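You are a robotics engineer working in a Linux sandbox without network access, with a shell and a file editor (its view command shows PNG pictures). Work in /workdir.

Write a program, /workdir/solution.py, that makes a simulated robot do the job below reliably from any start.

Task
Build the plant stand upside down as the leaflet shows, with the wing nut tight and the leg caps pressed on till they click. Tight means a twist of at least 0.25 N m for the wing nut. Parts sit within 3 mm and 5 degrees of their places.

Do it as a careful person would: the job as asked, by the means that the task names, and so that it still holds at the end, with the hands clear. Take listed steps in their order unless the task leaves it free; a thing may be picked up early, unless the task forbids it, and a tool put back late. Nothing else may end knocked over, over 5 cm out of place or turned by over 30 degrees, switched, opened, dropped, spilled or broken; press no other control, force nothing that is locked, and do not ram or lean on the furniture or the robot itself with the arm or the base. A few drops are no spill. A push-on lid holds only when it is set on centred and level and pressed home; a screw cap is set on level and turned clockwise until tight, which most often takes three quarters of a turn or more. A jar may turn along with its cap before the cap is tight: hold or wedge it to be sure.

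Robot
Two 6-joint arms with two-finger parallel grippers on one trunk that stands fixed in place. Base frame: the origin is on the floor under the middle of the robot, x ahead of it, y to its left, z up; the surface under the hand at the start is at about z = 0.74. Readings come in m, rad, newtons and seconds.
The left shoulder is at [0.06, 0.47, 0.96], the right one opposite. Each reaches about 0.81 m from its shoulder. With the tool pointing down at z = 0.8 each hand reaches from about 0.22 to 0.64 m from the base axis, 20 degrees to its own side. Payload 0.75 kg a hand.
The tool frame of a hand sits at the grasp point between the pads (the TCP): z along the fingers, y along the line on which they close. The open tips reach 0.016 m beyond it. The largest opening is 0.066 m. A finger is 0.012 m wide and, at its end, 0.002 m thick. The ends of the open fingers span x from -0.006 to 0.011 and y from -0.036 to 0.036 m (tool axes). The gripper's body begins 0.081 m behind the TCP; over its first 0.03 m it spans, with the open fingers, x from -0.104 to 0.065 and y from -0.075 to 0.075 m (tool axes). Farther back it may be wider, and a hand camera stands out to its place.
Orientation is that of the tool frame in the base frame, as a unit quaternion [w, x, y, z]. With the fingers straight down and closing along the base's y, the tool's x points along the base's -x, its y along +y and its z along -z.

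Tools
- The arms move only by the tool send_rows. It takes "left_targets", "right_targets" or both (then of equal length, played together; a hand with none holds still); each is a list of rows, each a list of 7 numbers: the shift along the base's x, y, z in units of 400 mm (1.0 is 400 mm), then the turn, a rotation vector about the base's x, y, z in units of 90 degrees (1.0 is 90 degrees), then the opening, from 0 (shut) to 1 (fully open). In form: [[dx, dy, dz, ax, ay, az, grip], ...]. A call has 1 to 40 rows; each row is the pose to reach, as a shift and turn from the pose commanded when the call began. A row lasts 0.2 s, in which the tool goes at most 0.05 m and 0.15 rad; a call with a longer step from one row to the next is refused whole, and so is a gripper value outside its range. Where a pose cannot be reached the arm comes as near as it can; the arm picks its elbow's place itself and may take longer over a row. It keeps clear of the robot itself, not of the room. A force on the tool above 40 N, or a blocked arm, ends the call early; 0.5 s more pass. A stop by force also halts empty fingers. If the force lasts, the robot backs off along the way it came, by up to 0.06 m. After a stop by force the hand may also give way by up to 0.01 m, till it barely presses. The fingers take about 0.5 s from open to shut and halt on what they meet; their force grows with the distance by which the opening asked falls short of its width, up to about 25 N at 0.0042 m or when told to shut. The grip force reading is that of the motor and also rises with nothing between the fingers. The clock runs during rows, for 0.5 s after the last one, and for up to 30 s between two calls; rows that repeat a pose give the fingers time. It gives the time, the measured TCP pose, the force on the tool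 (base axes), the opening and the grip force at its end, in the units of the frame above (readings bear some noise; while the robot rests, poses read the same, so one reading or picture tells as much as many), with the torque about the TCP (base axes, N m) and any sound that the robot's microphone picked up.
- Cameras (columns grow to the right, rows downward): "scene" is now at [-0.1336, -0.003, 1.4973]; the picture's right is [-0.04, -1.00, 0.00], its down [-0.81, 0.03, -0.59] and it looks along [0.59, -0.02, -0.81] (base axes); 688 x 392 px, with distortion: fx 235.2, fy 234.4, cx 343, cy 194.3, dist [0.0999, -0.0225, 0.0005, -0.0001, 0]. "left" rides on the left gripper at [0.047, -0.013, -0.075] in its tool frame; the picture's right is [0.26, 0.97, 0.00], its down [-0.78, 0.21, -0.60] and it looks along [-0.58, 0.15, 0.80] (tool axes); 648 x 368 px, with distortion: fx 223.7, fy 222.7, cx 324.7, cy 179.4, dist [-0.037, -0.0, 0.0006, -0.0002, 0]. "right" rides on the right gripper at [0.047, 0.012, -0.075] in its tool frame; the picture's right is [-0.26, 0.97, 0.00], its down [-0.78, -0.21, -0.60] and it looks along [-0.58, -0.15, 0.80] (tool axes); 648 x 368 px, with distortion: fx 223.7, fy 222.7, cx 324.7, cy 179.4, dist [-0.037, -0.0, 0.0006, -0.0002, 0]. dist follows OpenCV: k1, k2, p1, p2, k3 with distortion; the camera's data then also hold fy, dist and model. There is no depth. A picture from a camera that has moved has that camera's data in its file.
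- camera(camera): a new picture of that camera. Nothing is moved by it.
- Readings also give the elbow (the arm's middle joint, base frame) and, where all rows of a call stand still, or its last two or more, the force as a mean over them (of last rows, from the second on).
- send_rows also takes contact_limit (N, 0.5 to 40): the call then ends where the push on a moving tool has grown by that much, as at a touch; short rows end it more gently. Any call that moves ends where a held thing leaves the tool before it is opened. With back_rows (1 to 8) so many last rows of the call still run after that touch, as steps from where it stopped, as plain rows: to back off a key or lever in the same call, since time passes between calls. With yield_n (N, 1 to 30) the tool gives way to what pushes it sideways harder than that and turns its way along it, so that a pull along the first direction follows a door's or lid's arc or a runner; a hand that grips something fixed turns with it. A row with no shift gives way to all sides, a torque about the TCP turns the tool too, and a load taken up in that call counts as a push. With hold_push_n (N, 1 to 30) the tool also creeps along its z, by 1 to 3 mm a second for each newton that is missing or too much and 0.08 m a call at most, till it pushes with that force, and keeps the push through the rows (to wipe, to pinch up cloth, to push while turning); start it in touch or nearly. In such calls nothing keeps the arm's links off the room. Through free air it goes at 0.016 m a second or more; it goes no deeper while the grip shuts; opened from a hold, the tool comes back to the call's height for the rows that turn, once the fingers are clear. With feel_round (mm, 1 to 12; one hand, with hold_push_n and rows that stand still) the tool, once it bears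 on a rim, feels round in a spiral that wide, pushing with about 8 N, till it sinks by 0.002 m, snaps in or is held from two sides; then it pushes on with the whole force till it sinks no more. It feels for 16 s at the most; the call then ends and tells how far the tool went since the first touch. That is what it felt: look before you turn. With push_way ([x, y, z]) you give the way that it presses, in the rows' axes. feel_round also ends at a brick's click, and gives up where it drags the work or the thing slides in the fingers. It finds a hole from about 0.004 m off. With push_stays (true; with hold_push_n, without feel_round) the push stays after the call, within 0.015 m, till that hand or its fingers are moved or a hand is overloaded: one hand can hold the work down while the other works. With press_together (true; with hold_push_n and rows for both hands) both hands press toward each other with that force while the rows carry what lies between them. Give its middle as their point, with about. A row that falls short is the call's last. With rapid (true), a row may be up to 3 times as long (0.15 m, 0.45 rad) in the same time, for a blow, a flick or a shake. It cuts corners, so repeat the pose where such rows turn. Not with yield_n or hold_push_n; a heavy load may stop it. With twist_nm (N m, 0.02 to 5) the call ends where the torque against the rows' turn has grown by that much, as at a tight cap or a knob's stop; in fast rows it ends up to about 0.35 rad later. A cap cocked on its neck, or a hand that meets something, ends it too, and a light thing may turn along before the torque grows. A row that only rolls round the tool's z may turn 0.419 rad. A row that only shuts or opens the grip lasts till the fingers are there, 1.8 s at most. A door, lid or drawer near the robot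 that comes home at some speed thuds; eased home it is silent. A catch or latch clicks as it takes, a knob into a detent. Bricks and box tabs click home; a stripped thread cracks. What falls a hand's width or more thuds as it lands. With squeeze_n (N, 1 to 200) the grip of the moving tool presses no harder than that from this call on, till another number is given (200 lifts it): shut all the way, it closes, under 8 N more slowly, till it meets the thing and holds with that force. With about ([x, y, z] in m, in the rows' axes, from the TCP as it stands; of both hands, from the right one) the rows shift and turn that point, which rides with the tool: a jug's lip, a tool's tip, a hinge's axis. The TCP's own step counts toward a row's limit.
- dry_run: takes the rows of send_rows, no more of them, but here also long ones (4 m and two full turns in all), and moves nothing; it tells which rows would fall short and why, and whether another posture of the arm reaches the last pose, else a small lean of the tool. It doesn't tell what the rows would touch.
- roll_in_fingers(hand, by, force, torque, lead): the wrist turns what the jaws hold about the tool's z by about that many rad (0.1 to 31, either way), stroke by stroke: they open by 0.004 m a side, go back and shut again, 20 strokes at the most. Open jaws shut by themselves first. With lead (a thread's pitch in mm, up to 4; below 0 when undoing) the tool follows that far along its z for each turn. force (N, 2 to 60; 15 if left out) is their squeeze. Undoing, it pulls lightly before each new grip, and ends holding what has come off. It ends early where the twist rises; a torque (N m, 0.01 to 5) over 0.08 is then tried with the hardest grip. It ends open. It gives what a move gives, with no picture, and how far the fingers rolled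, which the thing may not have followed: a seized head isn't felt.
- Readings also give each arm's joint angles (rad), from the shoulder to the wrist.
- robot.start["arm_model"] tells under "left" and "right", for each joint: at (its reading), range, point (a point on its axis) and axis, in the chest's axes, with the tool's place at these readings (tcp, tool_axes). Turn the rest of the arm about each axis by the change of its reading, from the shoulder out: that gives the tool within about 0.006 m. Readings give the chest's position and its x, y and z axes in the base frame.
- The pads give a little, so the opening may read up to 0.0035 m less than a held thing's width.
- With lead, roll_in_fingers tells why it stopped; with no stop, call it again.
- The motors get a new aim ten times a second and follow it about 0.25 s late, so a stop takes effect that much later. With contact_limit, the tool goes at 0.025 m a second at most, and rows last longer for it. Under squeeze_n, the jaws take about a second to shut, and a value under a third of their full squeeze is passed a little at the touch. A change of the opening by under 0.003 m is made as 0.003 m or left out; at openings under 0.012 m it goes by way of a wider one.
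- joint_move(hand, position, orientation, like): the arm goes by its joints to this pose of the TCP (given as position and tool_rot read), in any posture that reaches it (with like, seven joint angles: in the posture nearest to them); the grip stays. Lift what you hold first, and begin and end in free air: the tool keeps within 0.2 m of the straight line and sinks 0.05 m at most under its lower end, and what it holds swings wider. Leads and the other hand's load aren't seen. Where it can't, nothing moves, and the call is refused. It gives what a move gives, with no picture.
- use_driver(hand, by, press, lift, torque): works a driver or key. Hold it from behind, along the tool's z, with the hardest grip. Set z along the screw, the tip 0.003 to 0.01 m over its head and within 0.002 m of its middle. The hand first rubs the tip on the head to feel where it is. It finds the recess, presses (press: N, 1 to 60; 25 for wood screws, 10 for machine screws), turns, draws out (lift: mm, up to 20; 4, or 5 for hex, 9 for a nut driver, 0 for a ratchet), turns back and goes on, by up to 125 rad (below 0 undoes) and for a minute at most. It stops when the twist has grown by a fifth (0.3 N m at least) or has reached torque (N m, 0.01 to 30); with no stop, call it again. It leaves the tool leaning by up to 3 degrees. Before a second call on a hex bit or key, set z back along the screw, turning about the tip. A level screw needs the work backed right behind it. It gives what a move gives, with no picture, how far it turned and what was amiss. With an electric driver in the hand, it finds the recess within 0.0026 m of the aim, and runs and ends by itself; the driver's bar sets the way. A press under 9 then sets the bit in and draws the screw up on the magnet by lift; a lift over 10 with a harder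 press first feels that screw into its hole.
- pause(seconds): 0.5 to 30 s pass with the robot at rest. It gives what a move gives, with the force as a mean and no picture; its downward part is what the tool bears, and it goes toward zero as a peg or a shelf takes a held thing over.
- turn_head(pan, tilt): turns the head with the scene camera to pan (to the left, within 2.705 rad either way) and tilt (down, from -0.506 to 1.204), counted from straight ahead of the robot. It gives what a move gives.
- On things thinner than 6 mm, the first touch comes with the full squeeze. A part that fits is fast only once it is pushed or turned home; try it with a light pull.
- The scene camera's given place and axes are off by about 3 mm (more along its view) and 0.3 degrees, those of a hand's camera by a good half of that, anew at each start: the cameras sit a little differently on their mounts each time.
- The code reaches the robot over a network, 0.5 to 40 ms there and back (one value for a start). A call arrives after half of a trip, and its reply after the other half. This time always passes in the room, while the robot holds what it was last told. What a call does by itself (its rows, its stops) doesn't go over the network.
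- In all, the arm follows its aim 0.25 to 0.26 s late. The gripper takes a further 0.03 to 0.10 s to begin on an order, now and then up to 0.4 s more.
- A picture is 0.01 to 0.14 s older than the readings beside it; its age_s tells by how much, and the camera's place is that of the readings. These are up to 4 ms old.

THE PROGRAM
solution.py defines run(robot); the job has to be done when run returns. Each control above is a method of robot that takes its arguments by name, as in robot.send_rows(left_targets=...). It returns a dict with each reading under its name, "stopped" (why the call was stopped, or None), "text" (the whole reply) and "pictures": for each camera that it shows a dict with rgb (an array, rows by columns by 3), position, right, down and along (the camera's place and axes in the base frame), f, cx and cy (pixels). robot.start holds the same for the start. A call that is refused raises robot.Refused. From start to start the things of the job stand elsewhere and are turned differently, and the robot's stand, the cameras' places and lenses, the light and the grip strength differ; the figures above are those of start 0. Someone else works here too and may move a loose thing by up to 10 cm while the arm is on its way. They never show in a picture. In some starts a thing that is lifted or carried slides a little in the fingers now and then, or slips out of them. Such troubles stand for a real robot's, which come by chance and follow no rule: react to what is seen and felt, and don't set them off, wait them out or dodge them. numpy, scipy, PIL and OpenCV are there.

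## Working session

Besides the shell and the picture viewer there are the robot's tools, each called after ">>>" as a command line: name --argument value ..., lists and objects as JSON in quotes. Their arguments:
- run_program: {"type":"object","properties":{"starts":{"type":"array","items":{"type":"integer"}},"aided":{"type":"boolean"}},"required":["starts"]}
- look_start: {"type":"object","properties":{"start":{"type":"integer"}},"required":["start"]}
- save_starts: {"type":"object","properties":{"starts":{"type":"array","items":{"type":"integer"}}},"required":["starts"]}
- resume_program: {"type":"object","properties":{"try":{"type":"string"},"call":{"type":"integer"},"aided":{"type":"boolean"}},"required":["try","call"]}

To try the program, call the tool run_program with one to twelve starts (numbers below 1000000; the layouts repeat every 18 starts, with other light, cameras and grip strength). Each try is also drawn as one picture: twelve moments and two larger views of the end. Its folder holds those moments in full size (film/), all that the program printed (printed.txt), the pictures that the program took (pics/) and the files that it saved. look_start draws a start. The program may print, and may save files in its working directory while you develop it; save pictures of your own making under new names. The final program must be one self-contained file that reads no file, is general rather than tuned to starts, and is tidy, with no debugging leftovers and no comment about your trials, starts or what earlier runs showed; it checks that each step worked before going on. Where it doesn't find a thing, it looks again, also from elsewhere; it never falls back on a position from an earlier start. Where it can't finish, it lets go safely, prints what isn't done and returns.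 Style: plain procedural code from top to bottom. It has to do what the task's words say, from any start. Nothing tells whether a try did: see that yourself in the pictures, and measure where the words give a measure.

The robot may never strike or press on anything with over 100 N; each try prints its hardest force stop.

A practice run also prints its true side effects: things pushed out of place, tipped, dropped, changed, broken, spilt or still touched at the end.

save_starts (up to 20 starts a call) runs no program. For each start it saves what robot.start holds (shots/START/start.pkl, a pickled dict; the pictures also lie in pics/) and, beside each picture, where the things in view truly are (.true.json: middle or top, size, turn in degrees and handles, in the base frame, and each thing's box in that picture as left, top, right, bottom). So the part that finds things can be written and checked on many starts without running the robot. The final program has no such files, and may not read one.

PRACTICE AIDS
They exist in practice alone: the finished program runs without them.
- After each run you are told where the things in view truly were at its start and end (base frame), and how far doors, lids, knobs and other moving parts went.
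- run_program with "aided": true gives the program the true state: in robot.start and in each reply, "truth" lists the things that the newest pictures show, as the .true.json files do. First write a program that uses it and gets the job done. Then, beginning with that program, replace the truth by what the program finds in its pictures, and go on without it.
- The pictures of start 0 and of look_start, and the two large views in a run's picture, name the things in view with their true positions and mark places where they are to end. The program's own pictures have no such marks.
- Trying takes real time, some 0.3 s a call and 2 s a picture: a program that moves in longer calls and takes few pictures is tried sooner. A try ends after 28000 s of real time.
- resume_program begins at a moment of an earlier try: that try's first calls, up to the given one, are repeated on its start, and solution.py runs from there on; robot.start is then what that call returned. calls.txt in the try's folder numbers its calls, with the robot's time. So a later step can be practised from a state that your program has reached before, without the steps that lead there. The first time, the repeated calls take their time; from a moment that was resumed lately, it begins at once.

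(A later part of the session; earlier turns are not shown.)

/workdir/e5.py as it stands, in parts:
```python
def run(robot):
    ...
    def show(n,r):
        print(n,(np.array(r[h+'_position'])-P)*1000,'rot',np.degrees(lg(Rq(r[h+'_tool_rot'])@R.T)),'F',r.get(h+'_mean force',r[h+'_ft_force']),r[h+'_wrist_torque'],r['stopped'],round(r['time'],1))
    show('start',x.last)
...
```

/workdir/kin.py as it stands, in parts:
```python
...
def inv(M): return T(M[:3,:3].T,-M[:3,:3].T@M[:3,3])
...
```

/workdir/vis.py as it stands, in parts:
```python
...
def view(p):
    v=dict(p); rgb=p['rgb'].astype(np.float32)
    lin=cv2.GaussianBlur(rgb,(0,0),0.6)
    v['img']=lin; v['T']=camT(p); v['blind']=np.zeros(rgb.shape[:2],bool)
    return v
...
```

View /workdir/v/a.png

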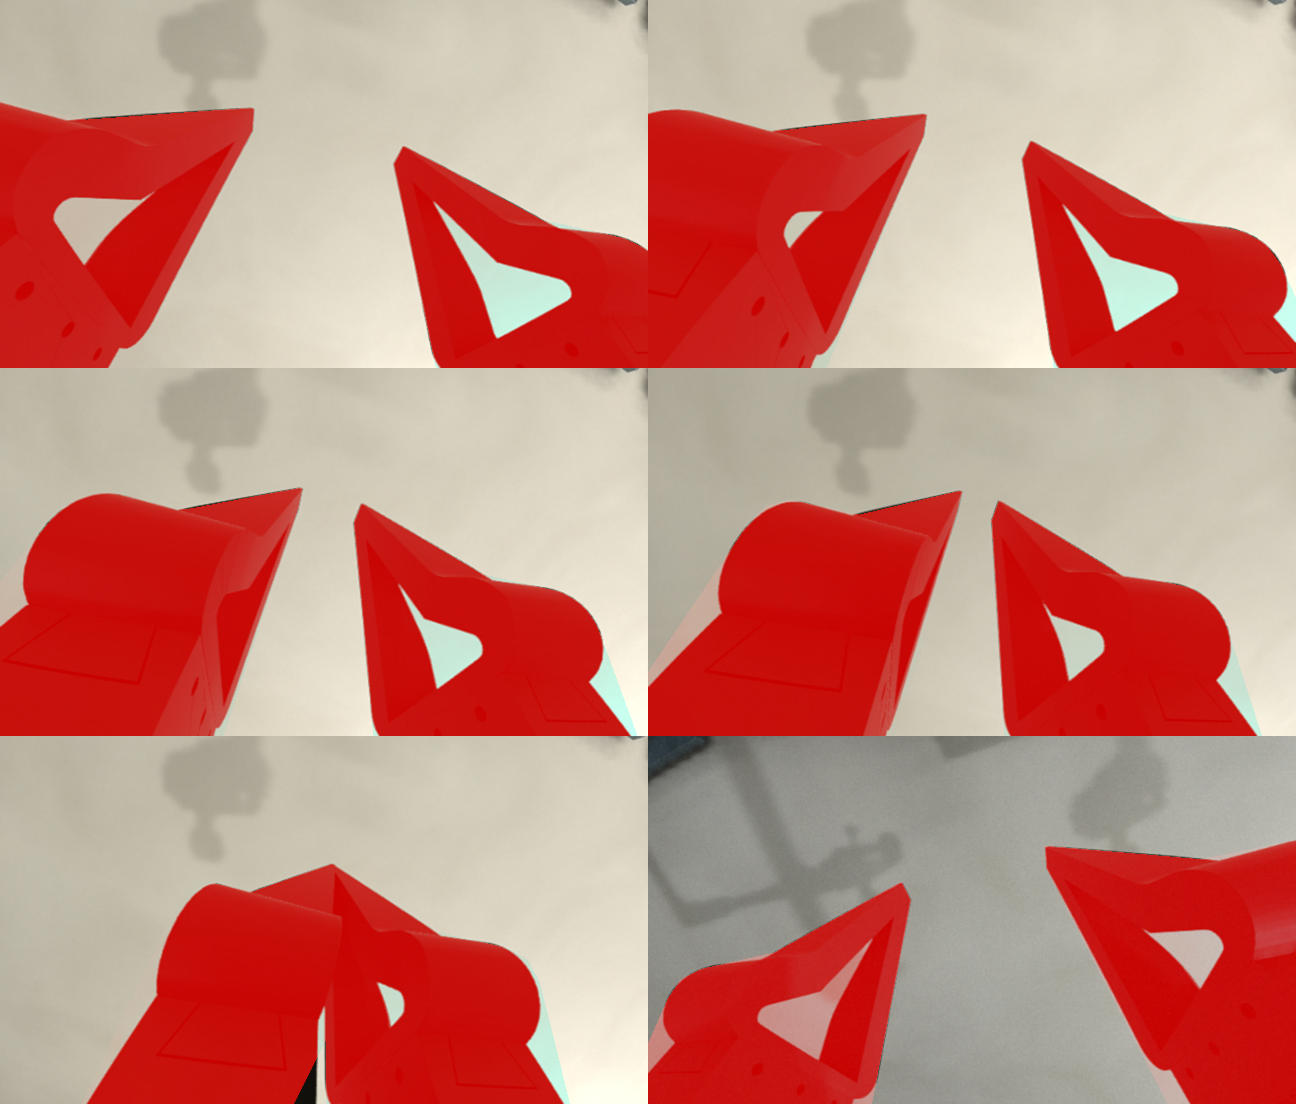

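```bash
mkdir -p /workdir/src && cd /workdir/src && cat > p1_geometry.py <<'E'
"""Build the plant stand upside down: four legs, clamp disc, wing nut, four leg caps.

The parts are found by fitting their edges to the pictures. The arms are soft and read
some degrees off, so each is first calibrated on the oak top, and every part is then
steered to its place by the camera of the hand that holds it.
Poses are 4 x 4 matrices; lengths are in metres and angles in radians.
"""
import cv2
import numpy as np
from scipy.spatial.transform import Rotation

HANDS = ("left", "right")
TABLE = 0.74
UP = np.array([0.0, 0.0, 1.0])


# ---------------------------------------------------------------- poses

def rotation(vector):
    return Rotation.from_rotvec(vector).as_matrix()


def rotation_vector(matrix):
    return Rotation.from_matrix(matrix).as_rotvec()


def about(axis, angle):
    """Rotation about x, y or z (0, 1, 2); the angle may be an array."""
    angle = np.asarray(angle, float)
    i, j = (axis + 1) % 3, (axis + 2) % 3
    matrix = np.zeros(angle.shape + (3, 3))
    matrix[..., axis, axis] = 1
    matrix[..., i, i] = matrix[..., j, j] = np.cos(angle)
    matrix[..., j, i] = np.sin(angle)
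    matrix[..., i, j] = -np.sin(angle)
    return matrix


def frame(matrix, position):
    matrix, position = np.asarray(matrix, float), np.asarray(position, float)
    pose = np.zeros(np.broadcast_shapes(matrix.shape[:-2], position.shape[:-1]) + (4, 4))
    pose[..., :3, :3], pose[..., :3, 3], pose[..., 3, 3] = matrix, position, 1
    return pose


def upright(x, y, z, yaw=0.0):
    return frame(about(2, yaw), (x, y, z))


def inverse(pose):
    return np.linalg.inv(pose)


def apply(pose, points):
    return points @ np.swapaxes(pose[..., :3, :3], -1, -2) + pose[..., None, :3, 3]


def shifted(pose, shift):
    return frame(pose[..., :3, :3], pose[..., :3, 3] + shift)


def nudged(pose, step):
    """The pose after a shift and a turn (six numbers) in its own axes."""
    return pose @ frame(rotation(step[3:]), step[:3])


def difference(pose, other):
    """The shift and turn, in the pose's own axes, that lead to the other pose."""
    change = inverse(pose) @ other
    return np.r_[change[:3, 3], rotation_vector(change[:3, :3])]


def yaw_of(pose):
    return np.arctan2(pose[1, 0] - pose[0, 1], pose[0, 0] + pose[1, 1])


def tilt_of(pose):
    return np.arccos(np.clip(pose[2, 2], -1, 1))


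def levelled(pose, height):
    return upright(pose[0, 3], pose[1, 3], height, yaw_of(pose))


def apart(pose, other):
    return np.linalg.norm(pose[:2, 3] - other[:2, 3])


def wrapped(angle, period=2 * np.pi):
    return (angle + period / 2) % period - period / 2


def pointing_down(yaw, pitch=0.0):
    """Tool axes with the fingers down, then pitched so that they point toward the yaw."""
    return about(2, yaw) @ about(1, -np.asarray(pitch)) @ np.diag([-1.0, 1.0, -1.0])


# ---------------------------------------------------------------- arm kinematics

SHOULDER = {"left": np.array([0.06, 0.47, 0.96]), "right": np.array([0.06, -0.47, 0.96])}
JOINT_SIGNS = {"left": np.array([-1, 1, 1, -1, 1, -1]), "right": np.ones(6)}
UPPER_ARM, ELBOW_BEND = np.hypot(0.3, 0.05955), np.arctan2(0.05955, 0.3)
FOREARM, HAND_LENGTH = 0.3, 0.1997
WRIST_REACH = 0.597
JOINT_LOW = np.array([-2.2, -1.2, 0.3, -1.7, 0.2, -2.9])
JOINT_HIGH = np.array([2.2, 1.17, 2.7, 1.7, 2.1, 2.9])


def forward(hand, joints):
    """Tool pose for joint angles (last axis)."""
    q = np.moveaxis(joints, -1, 0)
    waist = about(2, q[0])
    fore = waist @ about(1, q[1] + q[2])
    axes = fore @ about(2, q[3]) @ about(1, q[4]) @ about(2, q[5])
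    wrist = SHOULDER[hand] + UPPER_ARM * (waist @ about(1, q[1] + ELBOW_BEND))[..., 2] + FOREARM * fore[..., 2]
    return frame(axes, wrist + HAND_LENGTH * axes[..., 2])


def wrist_of(pose):
    return pose[..., :3, 3] - HAND_LENGTH * pose[..., :3, 2]


def backward(hand, pose):
    """Joint angles for a tool pose, elbow up; a pose too far away gives the stretched arm."""
    wrist = wrist_of(pose) - SHOULDER[hand]
    span = np.clip(np.linalg.norm(wrist, axis=-1), 0.05, UPPER_ARM + FOREARM - 1e-3)
    waist = np.arctan2(wrist[..., 1], wrist[..., 0])
    slope = np.arctan2(np.hypot(wrist[..., 0], wrist[..., 1]), wrist[..., 2])
    upper = slope - np.arccos((UPPER_ARM ** 2 + span ** 2 - FOREARM ** 2) / (2 * UPPER_ARM * span))
    fore = slope + np.arccos((FOREARM ** 2 + span ** 2 - UPPER_ARM ** 2) / (2 * FOREARM * span))
    rest = np.swapaxes(about(2, waist) @ about(1, fore), -1, -2) @ pose[..., :3, :3]
    return np.stack([waist, upper - ELBOW_BEND, fore - upper + ELBOW_BEND,
                     np.arctan2(rest[..., 1, 2], rest[..., 0, 2]),
                     np.arccos(np.clip(rest[..., 2, 2], -1, 1)),
                     np.arctan2(rest[..., 2, 1], -rest[..., 2, 0])], -1)


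def reachable(hand, pose, spare=0.0):
    joints = backward(hand, pose)
    near = np.linalg.norm(wrist_of(pose) - SHOULDER[hand], axis=-1) <= WRIST_REACH - spare
    return near & np.all((joints > JOINT_LOW + 5 * spare) & (joints < JOINT_HIGH - 5 * spare), axis=-1)


E
cat > p2_models.py <<'E'
# ---------------------------------------------------------------- shapes of the parts
# A model has edge points, convex solids that hide edges, and boxes to keep clear of.
# An edge point is a row of: place (3), direction (3), radius, outward way of a bevel (3).

TOP_HALF, TOP_THICK, POST_AT, POST_HEIGHT = 0.118, 0.02, 0.097, 0.12
PIN_HEIGHT, STUD_HEIGHT, PLATE_THICK = 0.012, 0.028, 0.002
HUB_HEIGHT, CAP_HEIGHT = 0.0157, 0.0207


def straight_edge(start, end, spacing, outward=(0, 0, 0), bevel=0.0):
    start, end, outward = np.array(start, float), np.array(end, float), np.array(outward, float)
    length = np.linalg.norm(end - start)
    count = max(1, round(length / spacing))
    places = start + (np.arange(count)[:, None] + 0.5) / count * (end - start) - bevel * outward
    rest = np.r_[(end - start) / length, bevel, outward / max(1, np.linalg.norm(outward))]
    return np.c_[places, np.tile(rest, (count, 1))]


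def round_edge(x, y, z, radius, count):
    angle = (np.arange(count) + 0.5) * 2 * np.pi / count
    return np.c_[x + radius * np.cos(angle), y + radius * np.sin(angle), np.full(count, z),
                 -np.sin(angle), np.cos(angle), np.zeros((count, 5))]


def rod_outline(x, y, low, high, radius, spacing, high_radius=None):
    side = straight_edge((x, y, low), (x, y, high), spacing)
    side[:, 6] = np.interp(side[:, 2], (low, high), (radius, high_radius or radius))
    return np.vstack([side, side * [1, 1, 1, 1, 1, 1, -1, 1, 1, 1]])


def block_edges(half, low, high, spacing, bevel, low_spacing):
    edges = []
    for turn in about(2, np.arange(4) * np.pi / 2):
        inner = half - bevel
        edges += [straight_edge(turn @ (half, -inner, high), turn @ (half, inner, high), spacing, turn @ (1, 0, 1), bevel),
                  straight_edge(turn @ (half, -inner, low), turn @ (half, inner, low), low_spacing, turn @ (1, 0, -1), bevel),
                  straight_edge(turn @ (half, half, low + bevel), turn @ (half, half, high - bevel), spacing, turn @ (1, 1, 0), bevel)]
    return edges


def prism(outline, low, high):
    """Planes (normal, distance) of an upright prism over a convex, anticlockwise outline."""
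    outline = np.array(outline, float)
    side = np.roll(outline, -1, 0) - outline
    normal = side[:, ::-1] * [1, -1] / np.linalg.norm(side, axis=1)[:, None]
    return np.vstack([np.c_[normal, np.zeros(len(side)), (normal * outline).sum(1)], [0, 0, 1, high], [0, 0, -1, -low]])


def box_solid(box):
    x0, x1, y0, y1, low, high = box
    return prism([(x0, y0), (x1, y0), (x1, y1), (x0, y1)], low, high)


def round_solid(radius, low, high):
    return prism(round_edge(0, 0, 0, radius, 20)[:, :2], low, high)


def centred_box(half_x, half_y, low, high):
    return -half_x, half_x, -half_y, half_y, low, high


def box_points(box, spacing):
    """Points on the faces of a box."""
    axes = [np.linspace(a, b, 1 + int(np.ceil((b - a) / spacing))) for a, b in zip(box[::2], box[1::2])]
    grid = np.stack(np.meshgrid(*axes), -1).reshape(-1, 3)
    return grid[((grid == box[::2]) | (grid == box[1::2])).any(1)]


def make_model(edges, solids, boxes, period):
    points = np.vstack([box_points(box, 0.02) for box in boxes]) if boxes else None
    return dict(edges=np.vstack(edges), solids=solids, boxes=boxes, points=points, period=period)


def top_model():
    """Origin in the middle of the upper face."""
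    slab = centred_box(TOP_HALF, TOP_HALF, -TOP_THICK, 0)
    edges = block_edges(TOP_HALF, -TOP_THICK, 0, 0.005, 0.002, 0.01)
    edges += [rod_outline(0, 0, 0.002, 0.026, 0.0049, 0.003), round_edge(0, 0, 0.0003, 0.011, 20),
              round_edge(0, 0, STUD_HEIGHT, 0.004, 10)]
    boxes = [slab, centred_box(0.005, 0.005, 0, STUD_HEIGHT)]
    for turn in about(2, np.arange(4) * np.pi / 2):
        for side in (-0.021, 0.021):
            x, y, _ = turn @ (POST_AT, side, 0)
            edges += [rod_outline(x, y, 0.001, 0.009, 0.0024, 0.002), round_edge(x, y, 0, 0.0024, 4)]
            boxes.append((x - 0.003, x + 0.003, y - 0.003, y + 0.003, 0, PIN_HEIGHT))
    return make_model(edges, [box_solid(slab), round_solid(0.0049, 0, STUD_HEIGHT)], boxes, np.pi / 2)


def leg_model():
    """Origin under the middle of the post, rails along x and y."""
    half, end, rail, plate, cut, spacing, fine = 0.008, 0.088, 0.015, 0.082, 0.066, 0.0037, 0.0001
    edges = []
    for k, turn in enumerate(about(2, np.arange(4) * np.pi / 2)):
        edges += [straight_edge(turn @ (half, -0.007, POST_HEIGHT), turn @ (half, 0.007, POST_HEIGHT), 0.0028, turn @ (1, 0, 1), 0.001),
                  straight_edge(turn @ (half, half, 0.001 if k == 2 else 0.02), turn @ (half, half, 0.118), spacing, turn @ (1, 1, 0), 0.001)]
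    wing = np.vstack([straight_edge((-half, -half, 0), (end, -half, 0), spacing, (0, -1, -1), fine),
                      straight_edge((0.011, -half, rail), (end, -half, rail), spacing, (0, -1, 1), fine),
                      straight_edge((0.012, half, rail), (end, half, rail), spacing, (0, 1, 1), fine),
                      straight_edge((end, -half, rail), (end, half, rail), spacing, (1, 0, 1), fine),
                      straight_edge((end, -half, 0), (end, half, 0), spacing, (1, 0, -1), fine),
                      straight_edge((end, -half, 0), (end, -half, rail), spacing, (1, -1, 0), fine),
                      straight_edge((end, half, 0), (end, half, rail), spacing, (1, 1, 0), fine),
                      straight_edge((plate, 0.011, PLATE_THICK), (plate, cut, PLATE_THICK), spacing),
                      round_edge(0.076, 0, rail, 0.0028, 8)])
    edges += [wing, wing[:, [1, 0, 2, 4, 3, 5, 6, 8, 7, 9]],
              straight_edge((plate, cut, PLATE_THICK), (cut, plate, PLATE_THICK), spacing)]
    bars = [centred_box(half, half, 0, POST_HEIGHT), (-half, end, -half, half, 0, rail), (-half, half, -half, end, 0, rail)]
    sheet = prism([(0, 0), (plate, 0), (plate, cut), (cut, plate), (0, plate)], 0, PLATE_THICK)
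    boxes = bars + [(0, plate, 0, cut, 0, PLATE_THICK), (0, cut, cut, plate, 0, PLATE_THICK)]
    return make_model(edges, [box_solid(bar) for bar in bars] + [sheet], boxes, 2 * np.pi)


def disc_model():
    rim, thick, hub = 0.048, 0.003, 0.0145
    edges = [round_edge(0, 0, thick, rim, 72), round_edge(0, 0, 0, rim, 36), round_edge(0, 0, HUB_HEIGHT, hub, 28),
             round_edge(0, 0, thick, hub, 20), rod_outline(0, 0, thick, HUB_HEIGHT, hub, 0.003),
             round_edge(0, 0, HUB_HEIGHT, 0.0055, 16)]
    boxes = [centred_box(0.046, 0.026, 0, thick), centred_box(0.026, 0.046, 0, thick), centred_box(0.013, 0.013, 0, HUB_HEIGHT)]
    return make_model(edges, [round_solid(rim, 0, thick), round_solid(hub, 0, HUB_HEIGHT)], boxes, 0)


def nut_model():
    """Wings along x."""
    foot, head, height, half = 0.0104, 0.0086, 0.012, 0.002
    edges = [round_edge(0, 0, height, head, 24), round_edge(0, 0, height, 0.005, 16), round_edge(0, 0, 0, foot, 20),
             rod_outline(0, 0, 0, height, foot, 0.002, head)]
    solids = [round_solid(head, 0, height), round_solid(foot - 0.0007, 0, 0.004)]
    wing = [(0.0112, 0.001), (0.0213, 0.0112), (0.0255, 0.0165), (0.0238, 0.023), (0.0205, 0.0246), (0.0143, 0.0235), (0.008, 0.012)]
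    for side in (1, -1):
        for (x0, z0), (x1, z1) in zip(wing, wing[1:]):
            edges += [straight_edge((side * x0, y, z0), (side * x1, y, z1), 0.0022) for y in (-half, half)]
        solids.append(prism(wing, -half, half)[:, [0, 2, 1, 3]] * [side, 1, 1, 1])
    boxes = [centred_box(0.01, 0.01, 0, height), centred_box(0.0255, half, 0.008, 0.0246)]
    return make_model(edges, solids, boxes, np.pi)


def cap_model():
    box = centred_box(0.0115, 0.0115, 0, CAP_HEIGHT)
    return make_model(block_edges(0.0115, 0, CAP_HEIGHT, 0.002, 0.0002, 0.002), [box_solid(box)], [box], np.pi / 2)


MODELS = dict(top=top_model(), leg=leg_model(), disc=disc_model(), nut=nut_model(), cap=cap_model())


# ---------------------------------------------------------------- shape of the gripper, in the tool frame

TIP = np.array([0.004, 0.0, 0.016])
CAMERA_MOUNT = {"left": frame(rotation([-0.5436, -0.4175, 1.2641]), (0.047, -0.0124, -0.0757)),
                "right": frame(rotation([-0.4472, -0.5823, 1.7594]), (0.047, 0.0126, -0.0758))}
FULL_OPENING = 0.066
FINGER_BLADE = np.array([(0.0092, 0, 0.016), (-0.0012, 0, 0.016), (0.0215, 0.0267, -0.0456), (-0.0276, 0.0069, -0.0669),
                         (-0.0276, 0.0272, -0.0669), (0.0201, 0.004, -0.0493)])
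FINGER_KNUCKLE = np.array([(0.0201 + 0.0078 * np.cos(a), y, -0.0493 + 0.0078 * np.sin(a))
                           for a in np.radians(np.arange(0, 360, 30)) for y in (0.004, 0.0262)]
                          + [(-0.0276, 0.0069, -0.0669), (0.013, 0.0272, -0.0779)])
BODY_POINTS = np.vstack([box_points((-0.05, 0.065, -0.075, 0.075, -0.13, -0.081), 0.025),
                         box_points((-0.104, -0.06, -0.03, 0.03, -0.13, -0.081), 0.025),
                         box_points((-0.035, 0.035, -0.035, 0.035, -0.23, -0.16), 0.035)])


def both_fingers(points, opening):
    one = np.array(points) + (0, opening / 2, 0)
    return one, one * (1, -1, 1)


def finger_model(opening):
    corners = [(0.0185, 0.02, -0.0302), (0.0092, 0, 0.016), (-0.0012, 0, 0.0159), (-0.0206, 0.0051, -0.04)]
    edges = [straight_edge(a, b, 0.002) for finger in both_fingers(corners, opening) for a, b in zip(finger, finger[1:])]
    return make_model(edges, [], [], 0)


def gripper_points(opening):
    end = np.array([(-0.002, 0, 0.016), (-0.002, 0.002, 0.016), (0.01, 0, 0.016), (0.01, 0.002, 0.016)])
    root = np.array([(-0.028, 0.007, -0.06), (-0.028, 0.03, -0.06), (0.028, 0.004, -0.06), (0.028, 0.03, -0.06)])
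    finger = np.vstack([end + share * (root - end) for share in np.linspace(0, 1, 8)])
    return np.vstack(both_fingers(finger, opening) + (BODY_POINTS,))


E
cat > p3_vision.py <<'E'
# ---------------------------------------------------------------- fitting models to pictures

def make_view(picture, pose=None):
    """A picture with its lens, the camera's pose, and the pixels that show nothing of use."""
    if pose is None:
        axes = np.array([picture["right"], picture["down"], picture["along"]]).T
        pose = frame(Rotation.from_matrix(axes).as_matrix(), picture["position"])
    rgb = np.asarray(picture["rgb"])
    return dict(image=cv2.GaussianBlur(rgb.astype(np.float32), (0, 0), 0.6), pose=pose,
                focal=np.array([picture["f"], picture["fy"]]), centre=np.array([picture["cx"], picture["cy"]]),
                dist=np.array(picture["dist"], float), blind=np.zeros(rgb.shape[:2], bool))


def project(view, points):
    depth = np.maximum(points[..., 2], 1e-3)
    x, y = points[..., 0] / depth, points[..., 1] / depth
    k1, k2, p1, p2 = view["dist"][:4]
    r2 = np.minimum(x * x + y * y, 3.5)
    gain = 1 + k1 * r2 + k2 * r2 * r2
    bent = np.stack([x * gain + 2 * p1 * x * y + p2 * (r2 + 2 * x * x), y * gain + p1 * (r2 + 2 * y * y) + 2 * p2 * x * y], -1)
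    return bent * view["focal"] + view["centre"]


def sample(image, pixels):
    flat = pixels.reshape(-1, 2).astype(np.float32)
    padded = np.vstack([flat, np.zeros((-len(flat) % 512, 2), np.float32)]).reshape(-1, 512, 2)
    values = cv2.remap(image, padded, None, cv2.INTER_LINEAR, borderMode=cv2.BORDER_REPLICATE)
    return values.reshape((-1,) + image.shape[2:])[:len(flat)].reshape(pixels.shape[:-1] + image.shape[2:])


def outline_mask(view, point_sets):
    """The pixels inside the convex outline of any of these sets of points (camera frame)."""
    mask = np.zeros(view["blind"].shape, np.uint8)
    for points in point_sets:
        corners = np.clip(project(view, points) * 8, -16000, 16000).astype(np.int32)
        cv2.fillConvexPoly(mask, cv2.convexHull(corners), 1, shift=3)
    return mask


def finger_mask(view, mount, opening):
    pieces = both_fingers(FINGER_BLADE, opening) + both_fingers(FINGER_KNUCKLE, opening)
    mask = outline_mask(view, [apply(inverse(mount), piece) for piece in pieces])
    return cv2.dilate(mask, np.ones((7, 7), np.uint8)) > 0


def edge_places(edges, eye):
    """Where the edges appear from the eye: rods and bevels show their outline."""
    side = np.cross(edges[:, 3:6], eye - edges[:, :3])
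    side /= np.linalg.norm(side, axis=1)[:, None] + 1e-12
    outward = edges[:, 7:]
    across = (side * outward).sum(1)
    way = np.where((np.abs(across) < 0.707)[:, None], outward, side * np.sign(across)[:, None])
    return edges[:, :3] + np.where(outward.any(1)[:, None], way, side) * edges[:, 6:7]


def hidden(points, eye, solids, shrink=0.0006):
    covered = np.zeros(len(points), bool)
    for planes in solids:
        rate = (eye - points) @ planes[:, :3].T
        rate[np.abs(rate) < 1e-12] = 1e-12
        meet = (planes[:, 3] - shrink - points @ planes[:, :3].T) / rate
        covered |= np.maximum(np.where(rate < 0, meet, 0).max(1), 0) < np.minimum(np.where(rate > 0, meet, 1).min(1), 1)
    return covered


def in_sight(view, points, others):
    """Which points (camera frame) are in the picture and behind neither a finger nor another thing."""
    pixels = project(view, points)
    height, width = view["blind"].shape
    seen = (points[:, 2] > 0.02) & np.all((pixels > 2) & (pixels < (width - 3, height - 3)), axis=1)
    seen[seen] = ~view["blind"][pixels[seen, 1].astype(int), pixels[seen, 0].astype(int)]
    for model, pose in others:
        back = inverse(pose)
        seen[seen] = ~hidden(apply(back, points[seen]), back[:3, 3], model["solids"], -0.001)
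    return seen


def visible_edges(view, model, pose, others=()):
    """Model points, pixels and picture normals of the edges in sight; poses are in the camera frame."""
    eye = inverse(pose)[:3, 3]
    points = edge_places(model["edges"], eye)
    seen = in_sight(view, apply(pose, points), others)
    seen[seen] = ~hidden(points[seen], eye, model["solids"])
    points, ways = points[seen], model["edges"][seen, 3:6]
    placed = apply(pose, points)
    pixels = project(view, placed)
    along = project(view, apply(pose, points + 1e-4 * ways)) - pixels
    length = np.linalg.norm(along, axis=1)
    keep = length > 0.25e-4 * view["focal"][0] / placed[:, 2]
    return points[keep], pixels[keep], along[keep][:, ::-1] * [-1, 1] / length[keep, None]


def nearest_edges(view, pixels, normals, spread):
    """Offset and strength of the likeliest edge along each normal."""
    reach = 2 * int(2 * spread + 1) + 2
    steps = np.arange(-reach, reach + 1) * 0.5
    sideways = np.array([-1.0, 0.0, 1.0])[:, None] * (normals[:, None, None, ::-1] * [1, -1])
    colours = sample(view["image"], pixels[:, None, None] + steps[:, None, None] * normals[:, None, None] + sideways).mean(2)
    change = colours[:, 2:] - colours[:, :-2]
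    grey = change.mean(2)
    strength = np.sqrt(grey ** 2 + 3 * ((change - grey[..., None]) ** 2).sum(2)) / (colours.mean((1, 2))[:, None] * 0.5 + 20)
    before, here, after = strength[:, :-2], strength[:, 1:-1], strength[:, 2:]
    peak = (here > before) & (here >= after) & (here > 0.04)
    offset = np.where(peak, steps[2:-2] + 0.25 * (before - after) / np.minimum(before - 2 * here + after, -1e-9), 0)
    strength = np.where(peak, here, 0)
    best = np.arange(len(pixels)), (np.minimum(strength, 0.6) * np.exp(-0.5 * (offset / spread) ** 2)).argmax(1)
    return offset[best], strength[best]


def edge_slopes(view, pose, points, normals):
    """How each edge moves in the picture with a nudge of the pose."""
    placed = apply(pose, points)
    pixels = project(view, placed)
    shift = np.stack([((project(view, placed + 1e-5 * pose[:3, k]) - pixels) * normals).sum(1) / 1e-5 for k in range(3)], 1)
    return np.c_[shift, np.cross(points, shift)]


def trust(*spreads):
    return np.diag(1 / np.array(spreads, float) ** 2)


def refine(view, model, pose, prior, others=(), spreads=(6, 4, 2.5, 1.5, 1, 1), expected=None):
    """Pull a model's pose (camera frame) onto the edges; the prior holds it to the expected pose."""
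    expected = pose if expected is None else expected
    for spread in spreads:
        points, pixels, normals = visible_edges(view, model, pose, others)
        if len(points) < 8:
            return dict(pose=expected, count=0, share=0.0, weight=np.zeros((6, 6)))
        offset, strength = nearest_edges(view, pixels, normals, spread)
        slopes = edge_slopes(view, pose, points, normals)
        pull, step = prior @ difference(expected, pose), np.zeros(6)
        for width in (2 * spread, spread, 0.6 * spread, 0.6 * spread):
            weights = np.minimum(strength / 0.2, 1) / (1 + ((offset - slopes @ step) / width) ** 2) ** 2 / max(0.5, spread / 4) ** 2
            weight = slopes.T @ (slopes * weights[:, None])
            step = np.linalg.solve(weight + prior, slopes.T @ (weights * offset) - pull)
        pose = nudged(pose, step)
    met = (np.abs(offset - slopes @ step) < 1) & (strength > 0.06)
    return dict(pose=pose, count=int(met.sum()), share=met.mean(), weight=weight)


def edge_maps(view, blur):
    """Blurred edge strength of the picture, one map for each of eight directions."""
    if blur not in view:
        grey = view["image"].mean(2)
        layers = np.dstack([grey, (view["image"] - grey[..., None]) * 1.73])
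        dx, dy = cv2.Sobel(layers, cv2.CV_32F, 1, 0) / 8, cv2.Sobel(layers, cv2.CV_32F, 0, 1) / 8
        xx, xy, yy = (dx * dx).sum(2), (dx * dy).sum(2), (dy * dy).sum(2)
        angle = 0.5 * np.arctan2(2 * xy, xx - yy)
        strength = np.clip((np.sqrt(xx + yy) / (cv2.GaussianBlur(grey, (0, 0), 2) * 0.5 + 20) - 0.03) / 0.2, 0, 1)
        strength[view["blind"]] = 0
        maps = [blur * cv2.GaussianBlur((strength * np.cos(angle - k * np.pi / 8) ** 8).astype(np.float32), (0, 0), blur) for k in range(8)]
        maps = np.array([layer - 0.7 * cv2.GaussianBlur(layer, (0, 0), 3 * blur + 3) for layer in maps])
        maps[:, view["blind"]] = maps[:, [0, -1]] = maps[:, :, [0, -1]] = 0
        view[blur] = maps
    return view[blur]


def sweep(view, model, pose, span, yaws, blur=2):
    """Slide and turn a model over the table round a pose; gives the poses that meet most edges, best first."""
    maps, back = edge_maps(view, blur), inverse(view["pose"])
    step = 1.3 * blur * np.linalg.norm(pose[:3, 3] - view["pose"][:3, 3]) / view["focal"][0]
    line = np.arange(-np.ceil(span / step), np.ceil(span / step) + 1) * step
    shifts = np.stack(np.meshgrid(line, line, [0]), -1).reshape(-1, 3)
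    edges, found = model["edges"][::max(1, len(model["edges"]) // 200)], []
    for yaw in yaws:
        turned = frame(about(2, yaw) @ pose[:3, :3], pose[:3, 3])
        seen = back @ turned
        eye = inverse(seen)[:3, 3]
        points = edge_places(edges, eye)
        free = ~hidden(points, eye, model["solids"])
        placed = apply(seen, points[free])
        along = project(view, apply(seen, points[free] + 1e-4 * edges[free, 3:6])) - project(view, placed)
        direction = np.round(np.arctan2(along[:, 0], -along[:, 1]) / (np.pi / 8)).astype(int) % 8
        pixels = np.rint(project(view, placed + (shifts @ back[:3, :3].T)[:, None]))
        pixels = np.clip(pixels, 0, (maps.shape[2] - 1, maps.shape[1] - 1)).astype(int)
        scores = maps[direction, pixels[..., 1], pixels[..., 0]].mean(1)
        found.append((scores.max(), shifted(turned, shifts[scores.argmax()])))
    return [turned for _, turned in sorted(found, key=lambda entry: -entry[0])]


E
cd /workdir; python - <<'E'
import pickle
d=pickle.load(open('runs/008_start8/log.pkl','rb'))
r=[e for e in d if 'r' in e][3]['r']
print({k:(v if k not in('truth','pictures') else '...') for k,v in r.items()})
E
```

```text
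{'stopped': None, 'text': "time: 10.5\nleft_position: [0.4186, 0.1335, 0.9314]\nleft_tool_rot: [-0.005, 0.172, 0.985, -0.004]\nleft_ft_force: [-4.7, 4.8, -1.5]\nleft_mean force: [-4.52, 4.26, -0.77]\nleft_wrist_torque: [0.04, 0.13, -0.02]\nleft_opening: 0.066\nleft_grasp_force: 0.1\nleft_joint angles: [0.749, 0.513, 0.0, 1.262, 0.012, 1.372, 0.4]\nleft_elbow: [0.2062, 0.334, 1.192]\nright_position: [0.4009, -0.1184, 0.9908]\nright_tool_rot: [0.281, -0.472, 0.817, 0.175]\nright_ft_force: [4.1, 2.2, 0.4]\nright_mean force: [3.94, 3.17, 0.21]\nright_wrist_torque: [-0.02, 0.14, 0.04]\nright_opening: 0.066\nright_grasp_force: 0.1\nright_joint angles: [0.709, 0.105, 0.0, 1.826, 0.407, 0.613, -0.604]\nright_elbow: [0.1292, -0.411, 1.2519]\nleft joints allow a turn about the tool's z of: [3.316, -2.618]\nchest position: [-0.0001, 0.0001, 0.96]\nchest axes: [[1.0, 0.0, 0.0], [0.0, 1.0, 0.0], [0.0, 0.0, 1.0]]\nhead pan, tilt: [-0.108, 0.775]", 'time': 10.5, 'left_position': [0.4186, 0.1335, 0.9314], 'left_tool_rot': [-0.005, 0.172, 0.985, -0.004], 'left_ft_force': [-4.7, 4.8, -1.5], 'left_mean force': [-4.52, 4.26, -0.77], 'left_wrist_torque': [0.04, 0.13, -0.02], 'left_opening': 0.066, 'left_grasp_force': 0.1, 'left_joint angles': [0.749, 0.513, 0.0, 1.262, 0.012, 1.372, 0.4], 'left_elbow': [0.2062, 0.334, 1.192], 'right_position': [0.4009, -0.1184, 0.9908], 'right_tool_rot': [0.281, -0.472, 0.817, 0.175], 'right_ft_force': [4.1, 2.2, 0.4], 'right_mean force': [3.94, 3.17, 0.21], 'right_wrist_torque': [-0.02, 0.14, 0.04], 'right_opening': 0.066, 'right_grasp_force': 0.1, 'right_joint angles': [0.709, 0.105, 0.0, 1.826, 0.407, 0.613, -0.604], 'right_elbow': [0.1292, -0.411, 1.2519], "left joints allow a turn about the tool's z of": [3.316, -2.618], 'chest position': [-0.0001, 0.0001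, 0.96], 'chest axes': [[1.0, 0.0, 0.0], [0.0, 1.0, 0.0], [0.0, 0.0, 1.0]], 'head pan, tilt': [-0.108, 0.775], 'truth': '...', 'pictures': '...'}
```

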